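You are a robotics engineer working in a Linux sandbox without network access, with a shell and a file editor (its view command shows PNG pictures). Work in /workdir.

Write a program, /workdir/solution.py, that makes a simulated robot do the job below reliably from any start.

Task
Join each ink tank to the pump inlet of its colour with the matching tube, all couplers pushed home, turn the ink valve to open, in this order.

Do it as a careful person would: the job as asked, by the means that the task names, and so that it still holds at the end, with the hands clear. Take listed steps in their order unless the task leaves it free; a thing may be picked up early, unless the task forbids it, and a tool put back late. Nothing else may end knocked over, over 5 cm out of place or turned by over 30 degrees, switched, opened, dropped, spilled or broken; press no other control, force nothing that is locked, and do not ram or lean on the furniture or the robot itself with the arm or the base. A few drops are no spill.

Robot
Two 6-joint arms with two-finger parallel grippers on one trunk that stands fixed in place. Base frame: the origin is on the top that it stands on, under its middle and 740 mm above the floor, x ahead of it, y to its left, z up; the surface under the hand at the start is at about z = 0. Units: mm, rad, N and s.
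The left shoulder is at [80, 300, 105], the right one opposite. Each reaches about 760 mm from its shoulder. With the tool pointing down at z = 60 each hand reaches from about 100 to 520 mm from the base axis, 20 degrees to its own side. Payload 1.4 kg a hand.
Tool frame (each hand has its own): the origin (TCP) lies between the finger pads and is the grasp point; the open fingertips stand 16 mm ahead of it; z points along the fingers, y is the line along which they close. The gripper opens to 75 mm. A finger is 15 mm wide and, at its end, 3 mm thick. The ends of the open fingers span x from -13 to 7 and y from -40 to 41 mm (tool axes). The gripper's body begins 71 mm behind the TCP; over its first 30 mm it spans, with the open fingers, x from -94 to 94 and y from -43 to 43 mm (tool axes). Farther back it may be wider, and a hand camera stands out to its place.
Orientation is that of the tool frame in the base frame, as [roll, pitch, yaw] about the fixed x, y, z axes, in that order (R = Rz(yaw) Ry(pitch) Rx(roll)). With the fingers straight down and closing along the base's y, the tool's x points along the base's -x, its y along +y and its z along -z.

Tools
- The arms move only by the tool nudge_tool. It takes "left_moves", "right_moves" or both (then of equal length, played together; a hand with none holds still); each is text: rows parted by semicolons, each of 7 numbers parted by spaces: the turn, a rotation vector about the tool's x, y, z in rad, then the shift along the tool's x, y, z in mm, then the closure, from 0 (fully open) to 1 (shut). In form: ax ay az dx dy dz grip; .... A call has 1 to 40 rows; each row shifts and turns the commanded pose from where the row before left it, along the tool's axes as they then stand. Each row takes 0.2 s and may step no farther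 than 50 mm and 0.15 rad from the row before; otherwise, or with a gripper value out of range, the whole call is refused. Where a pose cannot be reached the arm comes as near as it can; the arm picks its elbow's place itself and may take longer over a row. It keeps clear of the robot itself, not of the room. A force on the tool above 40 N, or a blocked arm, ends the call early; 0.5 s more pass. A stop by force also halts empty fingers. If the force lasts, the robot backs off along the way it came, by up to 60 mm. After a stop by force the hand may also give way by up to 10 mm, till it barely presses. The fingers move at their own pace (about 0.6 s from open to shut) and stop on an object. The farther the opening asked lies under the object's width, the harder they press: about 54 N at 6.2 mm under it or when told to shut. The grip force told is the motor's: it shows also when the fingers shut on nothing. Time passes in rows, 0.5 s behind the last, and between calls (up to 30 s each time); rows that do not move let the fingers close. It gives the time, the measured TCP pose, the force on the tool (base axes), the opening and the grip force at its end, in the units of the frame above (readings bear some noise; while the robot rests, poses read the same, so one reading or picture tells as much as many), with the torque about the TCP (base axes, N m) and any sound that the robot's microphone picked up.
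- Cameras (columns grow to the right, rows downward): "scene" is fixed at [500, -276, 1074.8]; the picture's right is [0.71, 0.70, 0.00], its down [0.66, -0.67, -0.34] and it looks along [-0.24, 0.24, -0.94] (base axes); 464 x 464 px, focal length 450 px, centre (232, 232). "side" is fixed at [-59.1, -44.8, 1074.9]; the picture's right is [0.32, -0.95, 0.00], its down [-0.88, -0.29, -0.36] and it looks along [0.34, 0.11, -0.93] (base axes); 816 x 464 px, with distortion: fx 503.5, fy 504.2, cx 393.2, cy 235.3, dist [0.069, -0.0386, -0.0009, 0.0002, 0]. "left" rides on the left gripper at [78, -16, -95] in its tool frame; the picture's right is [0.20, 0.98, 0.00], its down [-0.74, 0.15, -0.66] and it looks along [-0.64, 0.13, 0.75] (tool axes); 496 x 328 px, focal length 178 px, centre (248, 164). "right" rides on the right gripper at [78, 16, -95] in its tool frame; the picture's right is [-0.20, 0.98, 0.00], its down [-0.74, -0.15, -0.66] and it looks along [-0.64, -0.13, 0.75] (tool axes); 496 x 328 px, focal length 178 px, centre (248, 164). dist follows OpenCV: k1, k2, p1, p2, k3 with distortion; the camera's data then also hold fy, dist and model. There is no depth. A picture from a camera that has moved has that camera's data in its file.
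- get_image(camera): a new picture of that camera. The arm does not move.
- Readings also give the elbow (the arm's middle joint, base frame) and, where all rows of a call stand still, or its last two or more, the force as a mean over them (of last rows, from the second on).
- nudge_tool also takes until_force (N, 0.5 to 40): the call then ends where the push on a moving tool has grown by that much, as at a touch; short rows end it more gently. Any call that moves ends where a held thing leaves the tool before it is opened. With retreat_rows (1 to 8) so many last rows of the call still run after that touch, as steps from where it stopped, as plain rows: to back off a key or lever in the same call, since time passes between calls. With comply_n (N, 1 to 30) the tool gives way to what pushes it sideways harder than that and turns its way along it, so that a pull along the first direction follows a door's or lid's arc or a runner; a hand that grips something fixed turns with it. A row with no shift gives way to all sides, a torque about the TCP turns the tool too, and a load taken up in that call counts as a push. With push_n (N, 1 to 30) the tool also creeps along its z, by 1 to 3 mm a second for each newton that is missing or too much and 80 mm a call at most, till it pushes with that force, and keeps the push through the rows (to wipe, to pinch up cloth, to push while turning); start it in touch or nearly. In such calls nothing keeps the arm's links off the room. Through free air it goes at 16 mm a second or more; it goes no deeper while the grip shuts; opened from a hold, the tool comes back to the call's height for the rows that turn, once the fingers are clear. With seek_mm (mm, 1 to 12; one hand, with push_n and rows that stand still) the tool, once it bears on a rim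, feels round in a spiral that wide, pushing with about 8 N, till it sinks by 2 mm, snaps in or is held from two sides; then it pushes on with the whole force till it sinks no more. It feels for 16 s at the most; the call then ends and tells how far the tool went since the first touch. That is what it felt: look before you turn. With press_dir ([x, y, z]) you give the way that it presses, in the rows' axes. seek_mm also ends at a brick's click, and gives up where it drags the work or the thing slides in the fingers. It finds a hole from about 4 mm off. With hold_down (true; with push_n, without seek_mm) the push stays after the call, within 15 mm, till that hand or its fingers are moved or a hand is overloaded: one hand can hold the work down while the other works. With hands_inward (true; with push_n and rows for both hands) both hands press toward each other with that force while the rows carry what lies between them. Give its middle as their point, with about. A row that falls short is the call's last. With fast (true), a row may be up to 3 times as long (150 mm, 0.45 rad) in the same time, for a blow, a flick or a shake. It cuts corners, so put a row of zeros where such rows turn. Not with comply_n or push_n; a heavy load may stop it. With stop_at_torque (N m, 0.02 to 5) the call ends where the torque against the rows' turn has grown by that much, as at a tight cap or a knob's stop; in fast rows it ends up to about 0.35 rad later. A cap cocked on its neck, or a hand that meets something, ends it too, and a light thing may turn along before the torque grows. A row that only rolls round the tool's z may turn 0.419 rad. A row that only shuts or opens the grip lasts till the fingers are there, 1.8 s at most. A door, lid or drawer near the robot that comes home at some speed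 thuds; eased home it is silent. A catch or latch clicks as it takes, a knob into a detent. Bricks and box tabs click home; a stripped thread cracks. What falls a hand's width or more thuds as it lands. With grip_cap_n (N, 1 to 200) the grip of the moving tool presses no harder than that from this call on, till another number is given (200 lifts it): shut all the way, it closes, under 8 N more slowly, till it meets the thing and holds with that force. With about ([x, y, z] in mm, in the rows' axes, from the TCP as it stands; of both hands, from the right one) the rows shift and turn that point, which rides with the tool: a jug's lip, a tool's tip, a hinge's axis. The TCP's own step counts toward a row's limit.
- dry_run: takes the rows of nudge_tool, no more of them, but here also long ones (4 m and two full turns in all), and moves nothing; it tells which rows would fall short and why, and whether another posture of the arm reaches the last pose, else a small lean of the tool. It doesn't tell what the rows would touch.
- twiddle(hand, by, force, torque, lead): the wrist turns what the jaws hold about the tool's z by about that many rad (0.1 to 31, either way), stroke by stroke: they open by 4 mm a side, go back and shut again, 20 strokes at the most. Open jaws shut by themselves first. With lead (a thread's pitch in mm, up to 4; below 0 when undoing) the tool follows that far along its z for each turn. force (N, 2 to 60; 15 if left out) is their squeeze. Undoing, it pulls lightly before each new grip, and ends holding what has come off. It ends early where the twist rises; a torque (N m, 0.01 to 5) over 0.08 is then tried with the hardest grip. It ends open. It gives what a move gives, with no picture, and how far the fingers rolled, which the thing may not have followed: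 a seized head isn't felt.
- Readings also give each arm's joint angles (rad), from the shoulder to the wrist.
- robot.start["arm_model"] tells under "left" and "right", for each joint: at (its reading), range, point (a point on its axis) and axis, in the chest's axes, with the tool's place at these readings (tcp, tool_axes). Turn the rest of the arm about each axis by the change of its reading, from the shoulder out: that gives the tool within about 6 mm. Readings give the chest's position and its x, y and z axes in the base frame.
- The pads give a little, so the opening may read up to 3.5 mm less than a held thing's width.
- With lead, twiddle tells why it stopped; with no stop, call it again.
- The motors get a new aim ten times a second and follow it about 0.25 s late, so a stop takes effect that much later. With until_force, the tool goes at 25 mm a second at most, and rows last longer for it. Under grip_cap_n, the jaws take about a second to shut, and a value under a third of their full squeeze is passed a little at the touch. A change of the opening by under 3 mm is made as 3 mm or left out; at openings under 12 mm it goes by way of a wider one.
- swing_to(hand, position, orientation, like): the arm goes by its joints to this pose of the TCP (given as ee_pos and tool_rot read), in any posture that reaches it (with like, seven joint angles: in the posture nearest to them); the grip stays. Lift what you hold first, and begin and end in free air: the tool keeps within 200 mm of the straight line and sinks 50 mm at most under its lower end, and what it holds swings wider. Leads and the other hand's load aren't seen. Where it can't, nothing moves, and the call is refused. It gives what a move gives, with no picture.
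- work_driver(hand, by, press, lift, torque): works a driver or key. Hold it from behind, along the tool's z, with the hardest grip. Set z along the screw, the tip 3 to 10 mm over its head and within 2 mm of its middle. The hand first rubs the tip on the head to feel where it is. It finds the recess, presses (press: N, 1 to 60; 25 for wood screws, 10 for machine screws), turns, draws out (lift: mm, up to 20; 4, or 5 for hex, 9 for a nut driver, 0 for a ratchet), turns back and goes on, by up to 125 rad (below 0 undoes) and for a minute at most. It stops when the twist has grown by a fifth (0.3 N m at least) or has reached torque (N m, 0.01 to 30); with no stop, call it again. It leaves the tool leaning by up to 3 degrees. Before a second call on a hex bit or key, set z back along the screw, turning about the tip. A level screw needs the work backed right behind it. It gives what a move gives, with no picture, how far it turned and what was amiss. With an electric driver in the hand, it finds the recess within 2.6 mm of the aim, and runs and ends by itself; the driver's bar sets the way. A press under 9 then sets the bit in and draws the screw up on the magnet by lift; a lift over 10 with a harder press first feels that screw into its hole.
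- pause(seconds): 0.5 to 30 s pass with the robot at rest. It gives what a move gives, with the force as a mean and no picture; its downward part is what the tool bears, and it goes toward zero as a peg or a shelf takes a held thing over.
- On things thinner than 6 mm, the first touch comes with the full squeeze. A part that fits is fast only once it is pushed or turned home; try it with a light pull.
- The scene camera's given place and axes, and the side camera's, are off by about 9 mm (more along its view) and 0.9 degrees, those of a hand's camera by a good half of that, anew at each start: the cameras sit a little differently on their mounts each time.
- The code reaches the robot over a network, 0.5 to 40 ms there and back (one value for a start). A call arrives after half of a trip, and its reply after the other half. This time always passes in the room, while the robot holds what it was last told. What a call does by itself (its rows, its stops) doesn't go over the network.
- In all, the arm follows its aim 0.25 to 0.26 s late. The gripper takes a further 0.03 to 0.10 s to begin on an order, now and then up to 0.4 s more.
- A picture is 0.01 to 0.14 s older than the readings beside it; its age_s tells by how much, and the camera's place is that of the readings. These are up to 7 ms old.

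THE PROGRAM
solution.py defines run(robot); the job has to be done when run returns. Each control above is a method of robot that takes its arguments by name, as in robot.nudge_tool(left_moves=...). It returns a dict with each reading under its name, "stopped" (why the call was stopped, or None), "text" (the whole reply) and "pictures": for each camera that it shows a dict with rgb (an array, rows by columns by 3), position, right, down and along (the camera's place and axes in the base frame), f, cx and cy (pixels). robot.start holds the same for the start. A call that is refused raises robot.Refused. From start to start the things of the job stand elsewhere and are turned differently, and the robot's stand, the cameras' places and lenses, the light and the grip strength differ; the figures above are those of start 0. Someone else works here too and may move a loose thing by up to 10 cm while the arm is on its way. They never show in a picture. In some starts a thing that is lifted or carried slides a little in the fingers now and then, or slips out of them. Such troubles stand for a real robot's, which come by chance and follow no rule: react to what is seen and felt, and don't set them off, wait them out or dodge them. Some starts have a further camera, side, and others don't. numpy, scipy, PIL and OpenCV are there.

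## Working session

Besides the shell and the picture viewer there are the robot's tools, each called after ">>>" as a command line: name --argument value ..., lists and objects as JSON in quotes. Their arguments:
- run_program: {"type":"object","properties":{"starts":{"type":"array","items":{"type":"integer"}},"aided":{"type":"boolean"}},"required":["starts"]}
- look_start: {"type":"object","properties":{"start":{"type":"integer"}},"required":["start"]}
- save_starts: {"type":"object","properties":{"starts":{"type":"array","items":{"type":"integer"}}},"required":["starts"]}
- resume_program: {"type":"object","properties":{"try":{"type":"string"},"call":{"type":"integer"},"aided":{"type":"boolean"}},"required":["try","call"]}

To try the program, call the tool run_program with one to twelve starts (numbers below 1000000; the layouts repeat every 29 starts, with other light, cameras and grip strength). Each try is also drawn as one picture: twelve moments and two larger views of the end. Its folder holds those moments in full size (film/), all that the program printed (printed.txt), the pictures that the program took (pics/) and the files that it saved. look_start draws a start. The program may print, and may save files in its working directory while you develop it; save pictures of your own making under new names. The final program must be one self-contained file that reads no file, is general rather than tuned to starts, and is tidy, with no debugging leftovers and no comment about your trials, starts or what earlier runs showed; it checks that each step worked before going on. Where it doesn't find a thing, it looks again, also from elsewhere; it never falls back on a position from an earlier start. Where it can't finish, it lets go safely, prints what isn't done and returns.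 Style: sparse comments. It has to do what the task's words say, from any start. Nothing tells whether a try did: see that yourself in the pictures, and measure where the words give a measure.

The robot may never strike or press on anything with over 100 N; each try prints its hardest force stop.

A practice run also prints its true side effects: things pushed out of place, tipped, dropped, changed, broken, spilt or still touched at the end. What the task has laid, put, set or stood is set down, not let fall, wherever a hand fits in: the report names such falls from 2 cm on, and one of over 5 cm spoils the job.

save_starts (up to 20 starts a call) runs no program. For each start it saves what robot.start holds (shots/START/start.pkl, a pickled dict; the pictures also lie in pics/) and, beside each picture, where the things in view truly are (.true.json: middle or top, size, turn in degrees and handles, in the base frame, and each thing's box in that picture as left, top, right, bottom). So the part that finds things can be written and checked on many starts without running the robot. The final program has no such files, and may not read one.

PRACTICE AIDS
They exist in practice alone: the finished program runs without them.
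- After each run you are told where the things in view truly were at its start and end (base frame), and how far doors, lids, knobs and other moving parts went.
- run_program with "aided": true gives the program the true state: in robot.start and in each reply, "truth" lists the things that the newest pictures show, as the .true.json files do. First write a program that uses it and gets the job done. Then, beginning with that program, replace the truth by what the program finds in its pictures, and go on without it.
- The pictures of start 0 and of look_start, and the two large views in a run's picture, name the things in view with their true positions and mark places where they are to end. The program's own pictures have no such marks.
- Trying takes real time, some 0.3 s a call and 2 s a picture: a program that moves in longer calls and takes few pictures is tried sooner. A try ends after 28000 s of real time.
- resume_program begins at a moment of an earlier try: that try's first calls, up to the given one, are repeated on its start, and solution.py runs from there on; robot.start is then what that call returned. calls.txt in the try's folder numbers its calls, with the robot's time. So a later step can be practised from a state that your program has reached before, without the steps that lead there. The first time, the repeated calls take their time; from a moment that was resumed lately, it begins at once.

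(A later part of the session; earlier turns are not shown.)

```bash
cd /workdir; cat src/b_view.py
```

```text
def sample(image, uv):
    flat = np.asarray(uv, np.float32).reshape(-1, 2)
    grid = np.zeros((len(flat) // 1024 + 1, 1024, 2), np.float32)
    grid.reshape(-1, 2)[:len(flat)] = np.clip(flat, -9999, 9999)
    values = cv2.remap(image, grid, None, cv2.INTER_LINEAR, borderMode=cv2.BORDER_REPLICATE)
    return values.reshape(-1, *image.shape[2:])[:len(flat)].reshape(uv.shape[:-1] + image.shape[2:])


def above(value, limit, width):
    return np.clip(0.5 + (value - limit) / width, 0, 1)


def likeness(tone, kind):
    """How much (0 to 1) tones look like a kind of surface; see View.tone."""
    red, blue, light = np.moveaxis(tone, -1, 0)
    if kind == "cyan":
        return above(-red, 0.2, 0.16) * above(blue, 0.11, 0.08)
    if kind == "magenta":
        return above(red, 0.52, 0.24) * above(blue, 0.17, 0.14)
    if kind == "yellow":
        return above(-blue, 0.3, 0.2) * above(red, 0.05, 0.1) * above(-red, -0.6, 0.2)
    if kind == "green":
        return above(-blue, 0.13, 0.1) * above(-red, 0.03, 0.1)
    if kind == "red":
        return above(red, 0.6, 0.3) * above(-blue, -0.13, 0.12)
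    if kind == "face":
        return (above(-abs(red - 0.1), -0.16, 0.06) * above(-abs(blue - 0.11), -0.1, 0.04)
                * above(-light, 0.2, 0.1))
    if kind == "black":
        return above(-abs(red - 0.15), -0.25, 0.08) * above(-abs(blue), -0.15, 0.08) * above(-light, 0.6, 0.3)
    neutral = above(-abs(red - 0.21), -0.15, 0.08) * above(-abs(blue), -0.14, 0.08)
    if kind == "white":
        return neutral * above(light, -0.45, 0.3)
    return neutral


class View:
    """One hand-camera picture, with the camera's pose in the panel frame."""

    def __init__(self, picture, camera, mount, opening):
        self.rgb = picture["rgb"].astype(np.float32)
        self.focal = picture["f"]
        self.centre = np.array([picture["cx"], picture["cy"]]) - 0.5
        self.size = np.array(self.rgb.shape[1::-1])
        self.camera, self.mount, self.opening = camera, mount, opening
        self.hand = self.hand_mask()
        self.table = self.table_colour()
        self.tones = self.tone(cv2.GaussianBlur(self.rgb, (0, 0), 0.6))
        self.maps = {}

    @property
    def tool(self):
        return self.camera @ inv(self.mount)

    def project(self, points, camera=None):
        camera = self.camera if camera is None else camera
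        local = (points - camera[:3, 3]) @ camera[:3, :3]
        return local[..., :2] / np.maximum(local[..., 2:], 1) * self.focal + self.centre

    def rays(self, uv, camera=None):
        camera = self.camera if camera is None else camera
        flat = (np.asarray(uv, float) - self.centre) / self.focal
        return np.concatenate([flat, np.ones_like(flat[..., :1])], -1) @ camera[:3, :3].T

    def inside(self, uv, border=3):
        return np.all((uv > border) & (uv < self.size - 1 - border), -1)

    def clear(self, uv, border=3):
        return self.inside(uv, border) & (sample(self.hand, uv) < 0.5)

    def hand_mask(self):
        mask = np.zeros(self.rgb.shape[:2], np.uint8)
        fingers = [(FINGER + Y * self.opening / 2) * [1, side, 1] for side in (1, -1)]
        for part in fingers + [GRIPPER_BODY]:
            outline = cv2.convexHull(self.project(part, self.mount).round().astype(np.int32))
            cv2.fillConvexPoly(mask, outline, 1)
        return cv2.dilate(mask, np.ones((3, 3))).astype(np.float32)

    def table_colour(self):
        uv = np.stack(np.meshgrid(*(np.arange(2, n, 4) for n in self.size)), -1)
        rays, eye = self.rays(uv), self.camera[:3, 3]
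        reach = -eye[2] / np.minimum(rays[..., 2], -1e-3)
        spot = eye + rays * reach[..., None]
        on_table = (abs(spot[..., 0] + 200) < 185) & (abs(spot[..., 1]) < 480) & self.clear(uv)
        pixels = self.rgb[uv[..., 1], uv[..., 0]]
        return np.median(pixels[on_table] if on_table.sum() > 50 else pixels[:15].reshape(-1, 3), 0)

    def tone(self, rgb):
        """Log red/green, log blue/green and log green, each relative to the table top."""
        r, g, b = np.moveaxis(np.log((rgb + 8) / (self.table + 8)), -1, 0)
        return np.stack([r - g, b - g, g], -1)

    def map(self, kind):
        if kind not in self.maps:
            self.maps[kind] = likeness(self.tones, kind).astype(np.float32)
        return self.maps[kind]

    def ridges(self, colour):
        """The colour's map, with broad patches played down."""
        if (colour,) not in self.maps:
            fine = cv2.GaussianBlur(self.map(colour), (0, 0), 0.8)
            self.maps[colour,] = np.clip(1.4 * fine - 0.9 * cv2.blur(fine, (25, 25)), 0, 1)
        return self.maps[colour,]

    def edges(self, uv, normals, reach, fits, gap=2.5):
        """Looks along each normal for the sharpest edge whose inner and outer tones fit."""
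        w = int(gap * 2)
        steps = np.arange(-reach - gap, reach + gap + 0.01, 0.5)
        line = sample(self.rgb, uv[:, None] + normals[:, None] * steps[:, None])
        tones, n = self.tone(line), len(steps)
        ahead, behind = line[:, w + 2:n - w + 2], line[:, w - 2:n - w - 2]
        visible = np.linalg.norm(np.sqrt(ahead + 8) - np.sqrt(behind + 8), axis=-1) > 0.6
        slope = np.linalg.norm((ahead / 255) ** 2.2 - (behind / 255) ** 2.2, axis=-1)
        score = slope * visible * fits(tones[:, :-2 * w], tones[:, 2 * w:])
        rows, best = np.arange(len(uv)), np.clip(score.argmax(1), 1, score.shape[1] - 2)
        before, peak, after = (slope[rows, best + k] for k in (-1, 0, 1))
        found = (score[rows, best] > 0) & (peak >= before) & (peak >= after)
        offset = steps[w + best] + 0.25 * (before - after) / np.minimum(before - 2 * peak + after, -1e-9)
        return found, uv + normals * offset[:, None]


def find_mount(views, nominal):
    """Places the camera on the gripper from where the open fingertips show."""
    light = np.sort([(v.rgb.mean(2) / v.table.mean()) ** 2.2 for v in views], 0)[-1].astype(np.float32)
    view, rays = views[0], []
    spread = view.opening + 2 * FINGERTIP[1]
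    along, across = np.meshgrid(np.arange(-30, 22, 0.25), np.arange(-22, 22, 0.25), indexing="ij")
    for side in (-1, 1):
        tip = np.array([FINGERTIP[0], side * spread / 2, FINGERTIP[2]])
        uv = view.project(tip, nominal)
        ahead = unit(view.project(tip + Z, nominal) - uv)
        grid = uv + along[..., None] * ahead + across[..., None] * [-ahead[1], ahead[0]]
        patch = sample(light, grid)
        dark = patch < (np.percentile(patch, 4) + np.percentile(patch[along > 0], 30)) / 2
        labels = cv2.connectedComponents(dark.astype(np.uint8))[1]
        finger = labels == np.bincount(labels[0], dark[0]).argmax()
        end = along[finger].max()
        middle = across[finger & (along > end - 3)].mean()
        rays.append(view.rays(uv + end * ahead + middle * np.array([-ahead[1], ahead[0]]), nominal))
    lengths = np.linalg.lstsq(np.c_[-rays[0], rays[1]], Y * spread, rcond=None)[0]
    tips = np.array(rays) * lengths[:, None]
    place = FINGERTIP * [1, 0, 1] - tips.mean(0)
    misfit = np.linalg.norm(tips[1] - tips[0] - Y * spread)
    if misfit > 2.5 or np.linalg.norm(place - nominal[:3, 3]) > 20:
        return None
    return pose(nominal[:3, :3], place)


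def face_outline():
    """Points on the rings and box edges of the face: place, outward normal, ring or -1."""
    angles = np.arange(24) * np.pi / 12
    spokes = np.c_[0 * angles, np.cos(angles), np.sin(angles)]
    parts = [(socket_at(i) + spokes * RING_R, spokes, i) for i in range(len(SOCKET_Y))]
    lines = [((-PUMP_HALF, FOOT), (PUMP_HALF, FOOT), -Z, 24), ((-PUMP_HALF, PUMP_TOP), (PUMP_HALF, PUMP_TOP), Z, 24)]
    for side in (1, -1):
        lines += [((side * RACK_IN, FOOT), (side * RACK_OUT, FOOT), -Z, 20),
                  ((side * RACK_OUT, 0), (side * RACK_OUT, RACK_TOP), side * Y, 12),
                  ((side * PUMP_HALF, 0), (side * PUMP_HALF, PUMP_TOP), side * Y, 8)]
    for start, end, normal, count in lines:
        parts.append((np.linspace((0, *start), (0, *end), count + 2)[1:-1], np.tile(normal, (count, 1)), -1))
    return (np.vstack([p[0] for p in parts]), np.vstack([p[1] for p in parts]),
            np.concatenate([np.full(len(p[0]), p[2]) for p in parts]))


FACE_POINTS, FACE_NORMALS, FACE_RING = face_outline()


def ring_edge(inner, outer, colour):
    brighter = inner[..., 2] - outer[..., 2]
    if colour == "white":
        return (likeness(inner, "neutral") > 0.5) & (brighter > 0.3)
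    if colour == "black":
        return (abs(inner[..., 0] - 0.17) < 0.2) & (abs(inner[..., 1] - 0.04) < 0.12) & (brighter < -0.2)
    return likeness(inner, colour) > 0.5


def track_face(view, panel, spread, reaches):
    """Fits the camera pose to the face's edges. Returns (pose, information) or None."""
    camera, rings = view.camera, np.array([panel.colours[i] if i >= 0 else "" for i in FACE_RING], object)
    exposed = ~panel.hidden(FACE_POINTS, camera[:3, 3])

    def fits(inner, outer):
        good = (likeness(inner, "face") > 0.5) & (outer[..., 2] > inner[..., 2] + 0.18) & (rings == "")[:, None]
        for colour in COLOURS:
            rows = (rings == colour) | (rings == "any")
            good[rows] |= ring_edge(inner[rows], outer[rows], colour) & (likeness(outer[rows], "face") > 0.5)
        return good

    for reach in reaches:
        uv = view.project(FACE_POINTS, camera)
        normals = unit(view.project(FACE_POINTS + np.cross(FACE_NORMALS, X), camera) - uv)[:, ::-1] * [1, -1]
        stretch = ((view.project(FACE_POINTS + FACE_NORMALS, camera) - uv) * normals).sum(1)
        normals *= np.sign(stretch)[:, None]
        usable = exposed & view.clear(uv, 4) & (abs(stretch) > 0.3)
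        usable &= (FACE_POINTS - camera[:3, 3]) @ camera[:3, 2] > 20
        found, seen = view.edges(uv, normals, reach, fits)
        found &= usable
        if found.sum() < 30:
            return None

        def misses(trial):
            return ((view.project(FACE_POINTS[found], trial) - seen[found]) * normals[found]).sum(1)

        def cost(step):
            trial = nudged(camera, step)
            return np.r_[softened(misses(trial), reach / 5) / 0.5, difference(trial, view.camera) / spread]

        fit = least_squares(cost, np.zeros(6), x_scale=[1] * 3 + [0.01] * 3, max_nfev=12)
        camera = nudged(camera, fit.x)
    close = abs(misses(camera)) < 0.7
    on_rings = (close & (FACE_RING[found] >= 0)).sum()
    if on_rings < 20 or on_rings < 0.25 * (usable & (FACE_RING >= 0)).sum() or close.mean() < 0.65:
        return None
    return camera, fit.jac[:-6].T @ fit.jac[:-6]


def ring_scores(view, y, z):
    """For a grid on the face: per colour, how well a ring of it fits at each place."""
    grid = np.stack(np.meshgrid(0.0, y, z, indexing="ij"), -1)[0]
    uv = view.project(grid)
    clear = view.clear(uv).astype(np.float32)
    radius = np.hypot(*np.mgrid[-20:21, -20:21])
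    band, around = (((radius > a) & (radius < b)).astype(np.float32) for a, b in ((5.5, 11), (16, 19.5)))

    def mean(values, kernel):
        return cv2.filter2D(values * clear, -1, kernel / kernel.sum())

    light = sample(view.tones, uv)[..., 2]
    face = mean(sample(view.map("face"), uv), around)
    brighter = mean(light, band) - mean(light, around)
    scores = []
    for colour in COLOURS:
        if colour in ("black", "white"):
            contrast = above(brighter, 0.4, 0.3) if colour == "white" else above(-brighter, 0.25, 0.2)
        else:
            contrast = 1
        scores.append(mean(sample(view.map("neutral" if colour == "white" else colour), uv), band) * contrast * face)
    return np.array(scores)


def find_face(view):
    """Finds the row of sockets from a rough camera pose. Returns a better one or None."""
    y, z = np.arange(-480.0, 480), np.arange(-20.0, 110)
    score = cv2.GaussianBlur(ring_scores(view, y, z).max(0), (0, 0), 1.5)
    peaks = np.argwhere((score == cv2.dilate(score, np.ones((25, 25)))) & (score > 0.4))
    spots = y[peaks[:, 0]] + 1j * z[peaks[:, 1]]
    best, matches = 0, None
    for (a, b), (i, j) in itertools.product(itertools.permutations(spots, 2),
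                                            itertools.combinations(range(len(SOCKET_Y)), 2)):
        scale = (a - b) / (SOCKET_Y[i] - SOCKET_Y[j])
        if abs(scale - 1) > 0.25:
            continue
        gaps = abs((a + scale * (SOCKET_Y - SOCKET_Y[i]))[:, None] - spots)
        support = np.clip(1 - (gaps.min(1) / 9) ** 2, 0, 1).sum()
        if support > best:
            best, matches = support, [(k, spots[row.argmin()]) for k, row in enumerate(gaps) if row.min() < 9]
    if best < 6:
        return None
    sockets = np.array([socket_at(k) for k, _ in matches])
    seen = view.project(np.array([[0, spot.real, spot.imag] for _, spot in matches]))
    start = shifted(view.camera, Y * np.median([SOCKET_Y[k] - spot.real for k, spot in matches]))
    fit = least_squares(lambda s: np.r_[(view.project(sockets, nudged(start, s)) - seen).ravel(),
                                        s / [30, 30, 8, 0.06, 0.04, 0.06]], np.zeros(6), loss="soft_l1")
    return nudged(start, fit.x)


def read_colours(views):
    """The colour of each socket, or None if one of them is in doubt."""
    y, z = np.arange(-330.0, 331), SOCKET_Z + np.arange(-22, 23)
    places = (SOCKET_Y - y[0]).astype(int)
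    score = np.max([ring_scores(view, y, z)[:, places, 22] for view in views], 0).T
    colours = [None] * len(SOCKET_Y)
    for group in (INLETS, OUTLETS):
        for row, column in zip(*linear_sum_assignment(-score[list(group)])):
            if score[group[row], column] < 0.3:
                return None
            colours[group[row]] = COLOURS[column]
    return colours
```

```bash
cd /workdir; cat src/c_coupler.py
```

```text
class Coupler:
    """Middle of the body, and the axis from tail to nose."""

    def __init__(self, colour, centre, axis, quality=0.0):
        self.colour, self.centre, self.axis, self.quality = colour, np.asarray(centre, float), axis, quality
        self.sightings = []

    @property
    def yaw(self):
        return np.arctan2(self.axis[1], self.axis[0])

    def at(self, along):
        return self.centre + np.multiply.outer(along, self.axis)

    def apart(self, other):
        return np.linalg.norm((self.centre - other.centre)[:2])

    def moved(self, t):
        return Coupler(self.colour, carry(t, self.centre), t[:3, :3] @ self.axis, self.quality)

    def nudged(self, step):
        return Coupler(self.colour, self.centre + step[:3], rot(step[3:6]) @ self.axis)

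    def outline(self, view, ends, count):
        """Offsets from the centre, and normals in the picture, along the silhouette of a round part."""
        side = unit(np.cross(self.axis, view.camera[:3, 1]))
        angles = np.arange(48) * np.pi / 24
        circle = np.outer(np.cos(angles), side) + np.outer(np.sin(angles), np.cross(side, self.axis))
        rims = np.vstack([along * self.axis + radius * circle for along, radius in ends])
        uv = view.project(self.centre + rims)
        hull = cv2.convexHull(uv.astype(np.float32), clockwise=False, returnPoints=False)[:, 0]
        hull = np.r_[hull, hull[0]]
        runs = np.diff(uv[hull], axis=0)
        marks = np.r_[0, np.cumsum(np.linalg.norm(runs, axis=1))]
        places = (np.arange(count) + 0.5) * marks[-1] / count
        offsets = np.stack([np.interp(places, marks, rims[hull, k]) for k in range(3)], -1)
        return offsets, unit(runs[np.searchsorted(marks, places) - 1][:, ::-1] * [1, -1]), uv[hull]


TABLE_LIMITS = (-340, -6, -620, 620)
BODY = ((-BODY_HALF, BODY_R), (BODY_HALF, BODY_R))
TAIL = ((TAIL_END, TAIL_R - 0.5), (-BODY_HALF, TAIL_R + 0.4))


def probe(view, centres, axes):
    """A function that reads a likeness at places along and beside each of these couplers."""
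    sight = unit(centres - view.camera[:3, 3])
    across = unit(np.cross(axes, sight))
    slant = (axes * sight).sum(-1, keepdims=True)
    bulge = np.minimum(4.5 * abs(slant) / np.sqrt(1 - slant ** 2), 25)[..., None]

    def mean(kind, alongs, sides, beyond=0):
        along, side = (np.ravel(g)[:, None] for g in np.meshgrid(alongs, sides))
        along = along + beyond * np.sign(along) * bulge
        uv = view.project(centres[:, None] + along * axes[:, None] + side * across[:, None])
        return (sample(view.map(kind), uv) * view.clear(uv, 0)).reshape(len(centres), len(sides), -1)

    return mean


def lying_score(view, colour, centres, axes):
    """How well a coupler of this colour, at each of these places, explains the picture."""
    mean = probe(view, centres, axes)
    body = mean(colour, (-11, -5, 0, 6, 12), (-5, 0, 5)).mean((1, 2))
    flanks = mean(colour, (-11, -4, 4, 11), (-10.5, 10.5)).mean((1, 2))
    ends = mean(colour, (-17.5, 17.5), (-6.5, 6.5), 1).mean((1, 2))
    tube = (mean(colour, (-27, -31, -35), (-1.5, 0, 1.5)).max(1) - mean(colour, (29, 33, 37), (0,))[:, 0]).mean(1)
    tail = (mean("white", (-18, -20), (-1.5, 1.5)) - mean("white", (18, 20), (-1.5, 1.5), 0.5)).mean((1, 2))
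    return body - 0.7 * flanks - 0.4 * ends + 0.2 * tube + 0.2 * tail


def best_lying(view, colour, centre, yaws, along, across):
    yaw, ahead, aside = (np.ravel(g) for g in np.meshgrid(yaws, along, across))
    axes = np.c_[np.cos(yaw), np.sin(yaw), 0 * yaw]
    centres = centre + ahead[:, None] * axes + aside[:, None] * np.cross(Z, axes)
    score = lying_score(view, colour, centres, axes)
    best = score.argmax()
    return Coupler(colour, centres[best], axes[best], score[best])


def fit_coupler(view, coupler, priors, reaches=(4, 2.5, 2)):
    """Fits the silhouettes of body and tail. The quality is the share of the body's that is seen."""
    colour = coupler.colour

    def body_edge(inner, outer):
        good = likeness(inner, colour) - likeness(outer, colour) > 0.45
        if colour == "black":
            good |= (likeness(inner, colour) > 0.5) & (outer[..., 2] > inner[..., 2] + 0.3)
        return good

    def tail_edge(inner, outer):
        return (likeness(inner, "neutral") > 0.5) & (likeness(outer, "white") < likeness(inner, "white") - 0.4)

    for reach in reaches:
        offsets, normals, _ = coupler.outline(view, BODY, 64)
        tail_offsets, tail_normals, tail_hull = coupler.outline(view, TAIL, 24)
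        uv, tail_uv = view.project(coupler.centre + offsets), view.project(coupler.centre + tail_offsets)
        hull = tail_hull.astype(np.float32)
        usable = np.array([cv2.pointPolygonTest(hull, tuple(map(float, p)), True) < -1 for p in uv])
        usable &= view.clear(uv)
        found, seen = view.edges(uv, normals, reach, body_edge, 2)
        found &= usable
        tail_found, tail_seen = view.edges(tail_uv, tail_normals, min(reach, 2.5), tail_edge, 1.5)
        tail_found &= (view.camera[:3, 3] - coupler.centre) @ coupler.axis > 0
        tail_found &= view.clear(tail_uv)
        offsets, normals, seen = (np.r_[a[found], b[tail_found]] for a, b in
                                  ((offsets, tail_offsets), (normals, tail_normals), (seen, tail_seen)))
        if len(offsets) < 12:
            return Coupler(colour, coupler.centre, coupler.axis)

        def misses(step):
            return ((view.project(coupler.centre + step[:3] + offsets @ rot(step[3:]).T) - seen) * normals).sum(1)

        def cost(step):
            return np.r_[softened(misses(step), reach / 4) / 0.6, priors(coupler.nudged(step)),
                         100 * step[3:] @ coupler.axis]

        step = least_squares(cost, np.zeros(6), x_scale=[1] * 3 + [0.03] * 3, max_nfev=12).x
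        close = abs(misses(step)) < 0.9
        coupler = coupler.nudged(step)
    coupler.quality = close[:found.sum()].sum() / max(usable.sum(), 40)
    return coupler


def on_table(coupler):
    return [(coupler.centre[2] - BODY_R) / 1.2, coupler.axis[2] / 0.04]


def lying_couplers(view, colour, limits):
    """The couplers of a colour that lie within limits (x0, x1, y0, y1) on the table."""
    x, y = np.arange(limits[0], limits[1], 1.5), np.arange(limits[2], limits[3], 1.5)
    grid = np.stack(np.meshgrid(x, y, BODY_R, indexing="ij"), -1)[:, :, 0]
    uv = view.project(grid)
    eye = view.camera[:3, 3]
    near = (np.linalg.norm(grid - eye, axis=-1) < 380) & ((grid - eye) @ view.camera[:3, 2] > 40)
    blobs = cv2.GaussianBlur(sample(view.map(colour), uv) * view.clear(uv, 0) * near, (0, 0), 3)
    blobs = blobs - 0.5 * cv2.GaussianBlur(blobs, (0, 0), 10)
    peaks = np.argwhere((blobs == cv2.dilate(blobs, np.ones((9, 9)))) & (blobs > 0.42))
    found = []
    for peak in sorted(map(tuple, peaks), key=lambda p: -blobs[p])[:10]:
        rough = best_lying(view, colour, grid[peak], np.arange(24) * np.pi / 12, np.arange(-9, 10, 3), (-2, 0, 2))
        rough = best_lying(view, colour, rough.centre, rough.yaw + np.arange(-3, 4) * 0.06,
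                           np.arange(-2, 3), (-1, 0, 1))
        if rough.quality < 0.6:
            continue
        coupler = fit_coupler(view, rough, on_table, (2.5, 2))
        if coupler.quality > 0.35 and coupler.axis @ rough.axis > 0.92 and coupler.apart(rough) < 10:
            coupler.quality *= rough.quality
            found.append(coupler)
    return distinct(found)


def distinct(couplers):
    kept = []
    for coupler in sorted(couplers, key=lambda c: -c.quality):
        if all(coupler.apart(other) > 14 for other in kept):
            kept.append(coupler)
    return kept


def fused(sightings, start):
    """One coupler from (eye, fit, error) sightings, each of which tells directions but hardly range."""
    eyes, errors = np.array([s[0] for s in sightings]), np.array([s[2] for s in sightings])[:, None]
    sights = unit(np.array([s[1].centre for s in sightings]) - eyes)
    normals = np.cross(sights, [s[1].axis for s in sightings])

    def cost(step):
        trial = start.nudged(step)
        misses = np.c_[np.cross(trial.centre - eyes, sights), 40 * normals @ trial.axis] / errors
        return np.r_[softened(misses.ravel(), 2), softened(np.array(on_table(trial)), 1.2),
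                     100 * step[3:] @ start.axis]

    coupler = start.nudged(least_squares(cost, np.zeros(6), x_scale=[1] * 3 + [0.03] * 3, max_nfev=15).x)
    coupler.sightings, coupler.quality = sightings, sum(s[1].quality for s in sightings)
    return coupler


def nose_first(views, coupler):
    """How much better the views fit the coupler as it is than turned end for end."""
    centres, both = np.tile(coupler.centre, (2, 1)), np.array([coupler.axis, -coupler.axis])
    leads = [-np.diff(lying_score(view, coupler.colour, centres, both))[0] for view in views]
    return np.average(leads, weights=[np.linalg.norm(view.camera[:3, 3] - coupler.centre) ** -2 for view in views])


def find_couplers(views, colour):
    """The loose couplers of a colour that the views show, the surest first."""
    fits = [(view.camera[:3, 3], fit) for view in views for fit in lying_couplers(view, colour, TABLE_LIMITS)]
    found = []
    for best in distinct([fit for _, fit in fits]):
        group = [(eye, fit, 0.6 + np.linalg.norm(fit.centre - eye) / 200) for eye, fit in fits
                 if fit.apart(best) < 14 and abs(fit.axis @ best.axis) > 0.9]
        coupler = fused(group, best)
        if nose_first(views, coupler) < 0:
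            coupler.axis = -coupler.axis
        found.append(coupler)
    return [coupler for coupler in distinct(found) if coupler.quality > 0.6]


def refit(view, coupler):
    """The coupler as a closer view shows it, or None if it is not there."""
    def near(trial):
        return np.r_[(trial.centre - coupler.centre) / 3, (trial.axis - coupler.axis) / 0.05]

    fit = fit_coupler(view, coupler, near, (6, 4, 2.5, 2))
    note('   refit', cs(fit))  #dbg
    if fit.quality < 0.3:
        return None
    earlier = [(eye, seen, max(error, 1.2)) for eye, seen, error in coupler.sightings]
    return fused(earlier + [(view.camera[:3, 3], fit, 0.3)], fit)


def seated(colour, socket, depth=HOME_DEPTH):
    return Coupler(colour, socket_at(socket) + X * (depth - NOSE_END), X)


def standing_out(views, colour, socket):
    """How far the socket's coupler stands out from home, or None if none is seen in it."""
    home, outs, scores = seated(colour, socket), np.arange(-3, 10, 0.5), []
    for view in views:
        sight = home.at(-BODY_HALF) - view.camera[:3, 3]
        if np.linalg.norm(sight) > 290 or abs(unit(sight)[0]) > 0.8 or not view.clear(view.project(home.at(-outs - 16))).all():
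            continue
        mean = probe(view, home.at(-outs), np.tile(X, (len(outs), 1)))
        body, shoulder = mean(colour, (-12, -9, -6), (-5.5, 0, 5.5)), mean(colour, (-16.5,), (-6.5, 6.5), 1)
        tail, around = mean("white", (-16, -18, -20), (-1.5, 1.5)), mean("white", (-11, -9, -25, -27), (-1.5, 1.5))
        first, second = (body, shoulder) if colour == "white" else (tail, around)
        scores.append((first.mean((1, 2)) - second.mean((1, 2))) * (body.mean((1, 2)) > 0.6))
    scores = [score for score in scores if score.max() > 0.5]
    if not scores:
        return None
    score = np.mean(scores, 0)
    # A white body merges with its white tail, and so looks longer.
    return outs[score > score.max() - 0.1].mean() - 3 * (colour == "white")


def lever_bearing(view):
    """Where the valve's lever points from its hub, or None if that is not plain."""
    offsets = lattice(np.arange(-70, 31), np.arange(-70, 31), (0,))[:, :, 0]
    uv = view.project(HUB + offsets)
    clear, red = view.clear(uv), sample(view.tones, uv)[..., 0]
    if clear.mean() < 0.5:
        return None
    low, high = np.percentile(red[clear], (40, 97))
    mask = (clear & (red > (low + high) / 2)).astype(np.uint8)
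    labels = cv2.connectedComponents(mask)[1]
    lever = labels == np.bincount(labels.ravel(), mask.ravel()).argmax()
    if high - low < 0.5 or not clear[cv2.dilate(lever.astype(np.uint8), np.ones((5, 5))) > 0].all():
        return None
    points = offsets[lever]
    along = np.linalg.eigh(np.cov(points.T))[1][:, -1]
    along *= np.sign(along @ points.mean(0))
    for _ in range(3):
        ends = [points[abs(points @ along - radius) < 6] for radius in (22, 40)]
        if min(map(len, ends)) < 50:
            return None
        along = unit(ends[0].mean(0) + ends[1].mean(0))
    if unit(ends[1].mean(0) - ends[0].mean(0)) @ along < 0.985:
        return None
    return bearing_of(along)


def held_contour(eye, centres, axes, opening):
    """Edges of held couplers in the tool frame: points, tangents, and which of them show.

    In order: rear rim (24), foot of the tail (9), far rim (9), sides (6).
    """
    centres, axes = centres[:, None], axes[:, None]
    top = unit(np.cross(np.cross(axes, eye - centres), axes))
    side = np.cross(axes, top)

    def arc(along, radius, angles):
        cos, sin = np.cos(angles)[:, None], np.sin(angles)[:, None]
        return centres + along * axes + radius * (cos * top + sin * side), cos * side - sin * top

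    height = ((eye - centres) * top).sum(-1, keepdims=True)
    graze = np.minimum(BODY_R / height, 1)
    flanks = [(centres + np.array([-7, 0, 7])[:, None] * axes + BODY_R * (graze * top + s * np.sqrt(1 - graze ** 2) * side),
               axes.repeat(3, 1)) for s in (1, -1)]
    parts = [arc(-BODY_HALF, BODY_R, np.arange(24) * np.pi / 12), arc(-BODY_HALF, TAIL_R, np.linspace(-1.5, 1.5, 9)),
             arc(BODY_HALF, BODY_R, np.linspace(-1.1, 1.1, 9))] + flanks
    points, tangents = (np.concatenate([p[k] for p in parts], 1) for k in (0, 1))
    share = (FINGER_FRONT - eye[0]) / (points[..., :1] - eye[0])
    crossing = eye + share * (points - eye)
    shown = (share[..., 0] > 1) | (abs(crossing[..., 1]) < opening / 2 - 0.7) | (crossing[..., 2] > FINGERTIP[2])
    rim = (points - eye) * (((centres - eye) * axes).sum(-1, keepdims=True) - BODY_HALF) / ((points - eye) * axes).sum(-1, keepdims=True)
    apart = np.linalg.norm(eye + rim - centres + BODY_HALF * axes, axis=-1) > BODY_R + 1.2
    shown[:, :33] = True
    shown[:, 33:] &= apart[:, 33:]
    return points, tangents, shown


def fit_held(view, held, spread):
    """Finds the coupler between the fingers (tool frame), within about spread (mm, rad) of held."""
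    eye, smooth = view.mount[:3, 3], cv2.GaussianBlur(view.rgb, (0, 0), 0.5)

    def pictured(centres, axes):
        points, tangents, shown = held_contour(eye, centres, axes, view.opening)
        uv = view.project(points, view.mount)
        return uv, unit(view.project(points + 0.1 * tangents, view.mount) - uv)[..., ::-1] * [1, -1], shown

    def strength(centres, axes):
        uv, normals, shown = pictured(centres, axes)
        a, b = sample(smooth, uv + 0.7 * normals), sample(smooth, uv - 0.7 * normals)
        contrast = np.linalg.norm(a - b, axis=-1) / ((a + b).mean(-1) + 30)
        return contrast / (contrast + 0.12), shown

    up = np.cross(Y, held.axis)
    steps = np.stack(np.meshgrid(*(np.arange(-n, n + 0.01, d) for n, d in
                                   ((2.5 * spread[0], 2.0), (2, 0.5), (2.5 * spread[0], 0.5)))), -1).reshape(-1, 3)
    centres = held.centre * [1, 0, 1] + steps @ np.array([held.axis, Y, up])
    score = strength(centres, np.tile(held.axis, (len(steps), 1)))[0][:, :33].mean(1)
    rear = centres[np.argmax(score - 0.004 * (steps ** 2 / [spread[0] ** 2, 1, spread[0] ** 2]).sum(1))] - BODY_HALF * held.axis
    turns = np.arange(-3 * spread[1], 3 * spread[1], 0.008)
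    axes = rot(np.outer(turns, Y)) @ held.axis
    score, shown = (part[:, 33:] for part in strength(rear + BODY_HALF * axes, axes))
    axis = axes[np.argmax((score * shown).sum(1) / (shown.sum(1) + 1) - 0.01 * (turns / spread[1]) ** 2)]
    found = Coupler(held.colour, rear + BODY_HALF * axis, axis)

    for reach in (1.5, 1.0):
        uv, normals, shown = (part[0] for part in pictured(found.centre[None], found.axis[None]))
        good, seen = view.edges(uv, normals, reach, lambda inner, outer: 1, 1.5)
        good &= shown

        def misses(step):
            trial = found.nudged(step)
            return ((pictured(trial.centre[None], trial.axis[None])[0][0] - seen) * normals).sum(1)

        def cost(step):
            trial = found.nudged(step)
            return np.r_[softened(misses(step)[good], 0.4) / 0.4, trial.centre[1], trial.axis[1] / 0.012,
                         (trial.centre - held.centre) / spread[0], (trial.axis - held.axis) / spread[1], 100 * step[3:] @ found.axis]

        step = least_squares(cost, np.zeros(6), x_scale=[1] * 3 + [0.03] * 3, max_nfev=10).x
        close = good & (abs(misses(step)) < 0.6)
        found = found.nudged(step)
    found.quality = close.sum() / shown.sum()
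    return found


STRIDE = 8.0
BENDS = np.array([(r * np.cos(a), r * np.sin(a)) for r, n in ((0, 1), (0.13, 6), (0.28, 8), (0.45, 8))
                  for a in np.arange(n) * 2 * np.pi / n])


def support(views, colour, points):
    """From -1 to 1: how well the views agree that a tube of this colour passes each point."""
    votes, weights = 0, 1.0
    for view in views:
        near = np.clip((420 - np.linalg.norm(points - view.camera[:3, 3], axis=-1)) / 200, 0, 1)
        if near.any():
            uv = view.project(points)
            weight = near * view.clear(uv)
            votes, weights = votes + weight * (2 * sample(view.ridges(colour), uv) - 1), weights + weight
    return votes / weights + np.zeros(points.shape[:-1])


def trace(views, coupler, length):
    """Follows the tube from a coupler's tail by a beam search, as far as it is seen."""
    paths, ways, scores = coupler.at(np.array([[TAIL_END]])), -coupler.axis[None], np.zeros(1)
    for _ in range(int(length / STRIDE)):
        aside = unit(np.cross(ways, Z))
        ends = paths[:, -1:] + STRIDE * unit(ways[:, None] + BENDS @ np.stack([aside, np.cross(aside, ways)], 1))
        ends[..., 2] = np.maximum(ends[..., 2], TUBE_R)
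        strain = 2 * (BENDS ** 2).sum(1) + ends[..., 2] / 200 + np.maximum(ends[..., 2] - 55, 0) / 40
        gains = scores[:, None] + support(views, coupler.colour, ends) - strain
        order = np.argsort(-gains.ravel())
        cells = np.round(ends.reshape(-1, 3)[order] / 2.5) @ (1, 1e3, 1e6)
        parent, bend = np.divmod(order[np.sort(np.unique(cells, return_index=True)[1])[:120]], len(BENDS))
        ways, scores = unit(ends[parent, bend] - paths[parent, -1]), gains[parent, bend]
        paths = np.concatenate([paths[parent], ends[parent, bend, None]], 1)
    sure = np.cumsum(support(views, coupler.colour, paths[0, 1:]) - 0.15)
    return paths[0, :np.argmax(np.r_[0, sure]) + 1]


class Scene:
    """The loose couplers and the run of the tubes, as a set of views shows them."""

    def __init__(self, views, panel):
        self.loose, self.runs, balls = [], {}, [np.zeros((0, 6))]
        self.owners = []
        for colour in COLOURS:
            plugged = [seated(colour, i) for i in panel.plugged if panel.colours[i] == colour]
            loose = find_couplers(views, colour)[:2 - len(plugged)] if len(plugged) < 2 else []
            self.loose += loose
            for end in plugged + loose:
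                run = self.runs[end] = trace(views, end, TUBE_LENGTH / len(plugged + loose) + STRIDE)
                marks = np.arange(0, len(run) - 0.9, 0.5)
                tube = np.stack([np.interp(marks, np.arange(len(run)), column) for column in run.T], -1)
                give = np.minimum(tube[:, 2] - TUBE_R, (marks * STRIDE) ** 2 / 120 if end in plugged else np.inf)
                spine = np.arange(-9.0, 10, 4.5)
                balls += [np.c_[tube, np.full(len(tube), TUBE_R), give, marks * STRIDE],
                          np.c_[end.at(spine), np.full(len(spine), BODY_R), 0 * spine, TAIL_END - spine]]
                self.owners += [end] * (len(tube) + len(spine))
        balls = np.vstack(balls)
        self.points, (self.radii, self.give, self.along) = balls[:, :3], balls[:, 3:].T

    def part(self, end, first, last):
        """Marks what belongs to this end, between two distances along its tube."""
        return np.array([owner is end for owner in self.owners], bool) & (self.along > first) & (self.along < last)

    def obstruction(self, tool, skip):
        """How far above this pose the hand, coming down, would be held up by what is not skipped."""
        hand = carry(tool, HAND)
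        hand = hand[hand[:, 2] < 75]
        near = ~skip & np.all((self.points > hand.min(0) - 9) & (self.points < hand.max(0) + 9) | (Z > 0), 1)
        points, radii, give = self.points[near], self.radii[near], self.give[near]
        gaps = ((points[:, None, :2] - hand[:, :2]) ** 2).sum(-1)
        rise = np.sqrt(np.clip((radii[:, None] + 1) ** 2 - gaps, 0, radii[:, None] ** 2))
        return np.max(((points[:, 2] - give)[:, None] + rise - hand[:, 2])[rise > 0], initial=0)

    def crowding(self, coupler, skip):
        """About the number of tubes that pass close by or over the coupler."""
        gaps = np.linalg.norm((self.points[~skip, None] - coupler.at(np.array([-22, -8, 6])))[..., :2], axis=-1)
        return np.exp(-(gaps.min(1) / 24) ** 2).sum() / 10
```

```bash
cd /workdir; cat src/d_arm.py
```

```text
class Arm:
    """One arm: learns how its readings and its soft joints err, and moves in the panel frame."""

    def __init__(self, robot, name, panel):
        self.robot, self.name, self.side, self.panel = robot, name, SIDES[name], panel
        start = robot.start
        chest = pose(np.array(start["chest axes"]).T, start["chest position"])
        self.chain = Chain(start["arm_model"][name], chest)
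        self.snapped = False
        self.read(start)
        self.mount = inv(self.chain.forward(self.q)) @ camera_pose(start["pictures"][name])
        self.command, self.grip, self.parked = self.q.copy(), 0.0, True
        self.model, self.local, self.sightings = np.zeros(15), np.zeros(6), []

    def read(self, reply):
        self.reply, self.opening = reply, reply[self.name + "_opening"]
        self.snapped |= "snap" in reply["text"]
        turn = Rotation.from_euler("xyz", reply[self.name + "_tool_rot"]).as_matrix()
        joints = np.array(reply[self.name + "_joint angles"])[self.chain.used]
        refined = self.chain.inverse(pose(turn, reply[self.name + "_ee_pos"]), joints)
        self.q = joints if refined is None else refined

    @staticmethod
    def panel_pose(model):
        return pose(rot(Z * model[8]), (PANEL_GUESS_X + model[6], model[7], 0))

    def predicted(self, q, model):
        return inv(self.panel_pose(model)) @ self.chain.forward(q + model[:6]) @ nudged(np.eye(4), model[9:])

    @property
    def tool(self):
        return nudged(self.predicted(self.q, self.model), self.local)

    def solve(self, target, q, margin):
        """The joint readings near q at which the tool would be at the target, or None."""
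        seat = nudged(np.eye(4), self.model[9:])
        q = self.chain.inverse(self.panel_pose(self.model) @ nudged(target, -self.local) @ inv(seat),
                               q + self.model[:6], -0.6)
        if q is None:
            return None
        q = q - self.model[:6]
        return q if np.all((q > self.chain.low + margin) & (q < self.chain.high - margin)) else None

    def reaches(self, *targets):
        q = self.chain.zero
        for target in targets:
            q = self.solve(target, q, 0.06)
            if q is None or q[2] < LEAST_ELBOW:
                return False
        return True

    def leant(self, position, yaw=0.0, lean=0.0):
        """The tool pose at this place with the least lean, from the given one on, that is in reach."""
        for extra in np.arange(0, 0.9, 0.1):
            if self.reaches(tool_pose(position, yaw, lean + extra)):
                return tool_pose(position, yaw, lean + extra)
        return None

    def rows(self, commands):
        last, rows = self.chain.forward(self.command), []
        for command in commands:
            target = self.chain.forward(command)
            change = difference(target, last)
            count = int(max(np.linalg.norm(change[:3]) / 48, np.linalg.norm(change[3:]) / 0.145)) + 1
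            for part in between(last, target, count):
                step, last = inv(last) @ part, part
                rows.append(" ".join(f"{v:.5f}" for v in (*rotvec(step[:3, :3]), *step[:3, 3], self.grip)))
        return rows

    def play(self, commands, free=True):
        """Runs through these joint commands; free tells that nothing bears on the hand at the end."""
        rows, self.parked = self.rows(commands), False
        for first in range(0, len(rows), 40):
            self.read(self.robot.nudge_tool(**{self.name + "_moves": ";".join(rows[first:first + 40])}))
            if self.reply["stopped"] or "out of reach" in self.reply["text"]:
                self.command = self.q.copy()
                note('   STOP', self.reply['stopped'] or self.reply['text'][:200], 'snap' in self.reply['text'])  #dbg
                raise Stopped(f"the {self.name} arm was stopped: {self.reply['stopped'] or 'out of reach'}")
        self.command = commands[-1]
        if free:
            self.command = self.q + np.clip(self.command - self.q, -2.2 * DEAD_BAND, 2.2 * DEAD_BAND)

    def commands(self, targets, pace):
        """Joint commands along straight lines through the targets, ahead of them by the joints' friction."""
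        last, poses, path = self.tool, [], [self.q]
        for target in targets:
            change = difference(target, last)
            count = int(max(np.linalg.norm(change[:3]), np.linalg.norm(change[3:]) * 300) / pace) + 1
            poses, last = poses + between(last, target, count), target
        for part in poses:
            solved = self.solve(part, path[-1], -0.4)
            if solved is not None:
                path += list(np.linspace(path[-1], solved, int(abs(solved - path[-1]).max() / 0.3) + 2)[1:])
        if solved is None:
            raise Trouble(f"the {self.name} arm cannot reach that pose")
        lead, rest, commands = self.command - self.q, self.q, []
        for q in path[1:]:
            moving = abs(q - rest) > 0.002
            lead = np.where(moving, np.sign(q - rest) * DEAD_BAND, np.clip(lead, -DEAD_BAND, DEAD_BAND))
            commands.append(np.clip(q + lead, self.chain.low + 0.01, self.chain.high - 0.01))
            rest = np.where(moving, q, rest)
        return commands

    def move(self, *targets, opening=None, pace=35, free=True):
        commands = self.commands(targets, pace)
        if opening is not None:
            self.grip = 1 - opening / FULL_OPENING
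        self.play(commands, free)

    def settle(self, target, miss=np.zeros(3)):
        """Eases to a pose near things, allowing for the expected miss, and corrects what is left of it."""
        for _ in range(2):
            self.move(shifted(target, -miss), pace=8, free=False)
            left = (self.tool - target)[:3, 3]
            note('  at', dg(difference(self.tool, target)), self.reply[self.name + '_wrist_force'])  #dbg
            if np.linalg.norm(left) < 1.8:
                return
            miss = miss + np.clip(0.7 * left, -2.5, 2.5)

    def route(self, target):
        """Poses that lead up, across and on to the target, clear of the panel and the tubes."""
        def aloft(t, x):
            return pose(t[:3, :3], (min(t[0, 3], x), t[1, 3], max(t[2, 3], TRAVEL_Z)))

        here, there = aloft(self.tool, TRAVEL_X), aloft(target, TRAVEL_X)
        halfway = [tool_pose((here + there)[:3, 3] / 2, 0, 0.6)] if abs(yaw_of(here) - yaw_of(there)) > 2 else []
        return [aloft(self.tool, np.inf), here, *halfway, there, aloft(target, np.inf), target]

    def travel(self, target, opening=None):
        self.move(*self.route(target), opening=opening, pace=44)

    def clears_itself(self, *targets):
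        try:
            rows = self.rows(self.commands(targets, 150))
        except Trouble:
            return False
        return "short" not in self.robot.dry_run(**{self.name + "_moves": ";".join(rows[:40])})["text"]

    def park(self):
        if not self.parked:
            self.travel(inv(self.panel_pose(self.model)) @ tool_pose((260, self.side * 430, 150), 0, 0.2))
            self.parked = True

    def set_opening(self, opening):
        self.grip = 1 - opening / FULL_OPENING
        self.play([self.command], free=False)

    def press(self, point, turn, force, shift=0):
        """Pushes with a point of the tool frame, at its present place plus a shift, with the tool so turned."""
        q = self.solve(pose(turn, carry(self.tool, point) + shift - turn @ point), self.q, -0.1)
        if q is None:
            raise Trouble(f"the {self.name} arm cannot push there")
        wrench = np.r_[force, np.cross(self.chain.forward(q)[:3, :3] @ point, force)]
        loaded = q + self.chain.jacobian(q).T @ wrench / STIFFNESS
        self.play(list(np.linspace(self.command, loaded, 4)[1:]), free=False)

    def picture(self):
        reply = self.robot.get_image(camera=self.name)
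        self.snapped |= "snap" in reply["text"]
        view = View(reply["pictures"][self.name], self.tool @ self.mount, self.mount, self.opening)
        keep(self, view)  #dbg
        return view

    def learn(self, q, camera, information):
        """Refits joint offsets, the panel's place and the hand's seat to the sightings of the face."""
        spread = np.linalg.inv(information + np.diag(1 / (10 * MODEL_SPREAD) ** 2)) + np.diag(MODEL_SPREAD ** 2)
        self.sightings.append((q, camera, np.linalg.inv(np.linalg.cholesky(spread))))
        kept = self.sightings[:8] + self.sightings[8:][-12:]

        def cost(model):
            misses = [weight @ difference(self.predicted(q, model) @ self.mount, seen) for q, seen, weight in kept]
            return np.r_[softened(np.ravel(misses), 2.5), model / MODEL_PRIOR]

        if len(kept) == 1:
            self.model[6:8] += (self.predicted(q, self.model) @ self.mount - camera)[:2, 3]
        self.model = least_squares(cost, self.model, x_scale=MODEL_PRIOR, max_nfev=8 if len(kept) < 8 else 3).x

    def register(self, view, q):
        """Finds the view's camera pose from the face. Tells whether the face was seen."""
        view.camera = nudged(self.predicted(q, self.model), self.local) @ self.mount
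        if not self.sightings:
            rough = find_face(view)
            if rough is None:
                return False
            view.camera = rough
        reaches = (6, 4, 2.5, 2) if len(self.sightings) >= 6 else (10, 6, 4, 2.5, 2)
        found = track_face(view, self.panel, MODEL_SPREAD * 7, reaches)
        view.tracked = bool(found)  #dbg
        if found:
            camera, information = found
            self.learn(q, camera, information)
            expected = self.predicted(q, self.model) @ self.mount
            gain = np.linalg.solve(information + np.diag(1 / MODEL_SPREAD ** 2), information)
            view.camera = nudged(expected, gain @ difference(camera, expected))
            self.local = difference(view.tool, self.predicted(q, self.model))
        return bool(found)

    def look(self):
        view = self.picture()
        self.register(view, self.q)
        return view

    def loaded_tool(self, force):
        """Where the tool is while a push bends the arm."""
        view = self.picture()
        view.camera = shifted(view.camera, -force * BENDING)
        found = track_face(view, self.panel, MODEL_SPREAD * 2, (4, 2.5, 2))
        view.tracked = bool(found)  #dbg
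        if found:
            view.camera = found[0]
        return view.tool

    def calibrate(self):
        """Looks over this arm's half of the table. Returns the views that show the face."""
        shots = []
        for x, y, z, yaw, lean in FIRST_LOOKS:
            self.move(tool_pose((x, self.side * y, z), self.side * yaw, lean), opening=FULL_OPENING)
            shots.append((self.picture(), self.q))
        mount = find_mount([view for view, _ in shots], self.mount)
        self.mount = self.mount if mount is None else mount
        views = []
        for view, q in shots[::-1] * 2:
            if view not in views:
                view.mount = self.mount
                view.hand = view.hand_mask()
                if self.register(view, q):
                    views.append(view)
        return views
```

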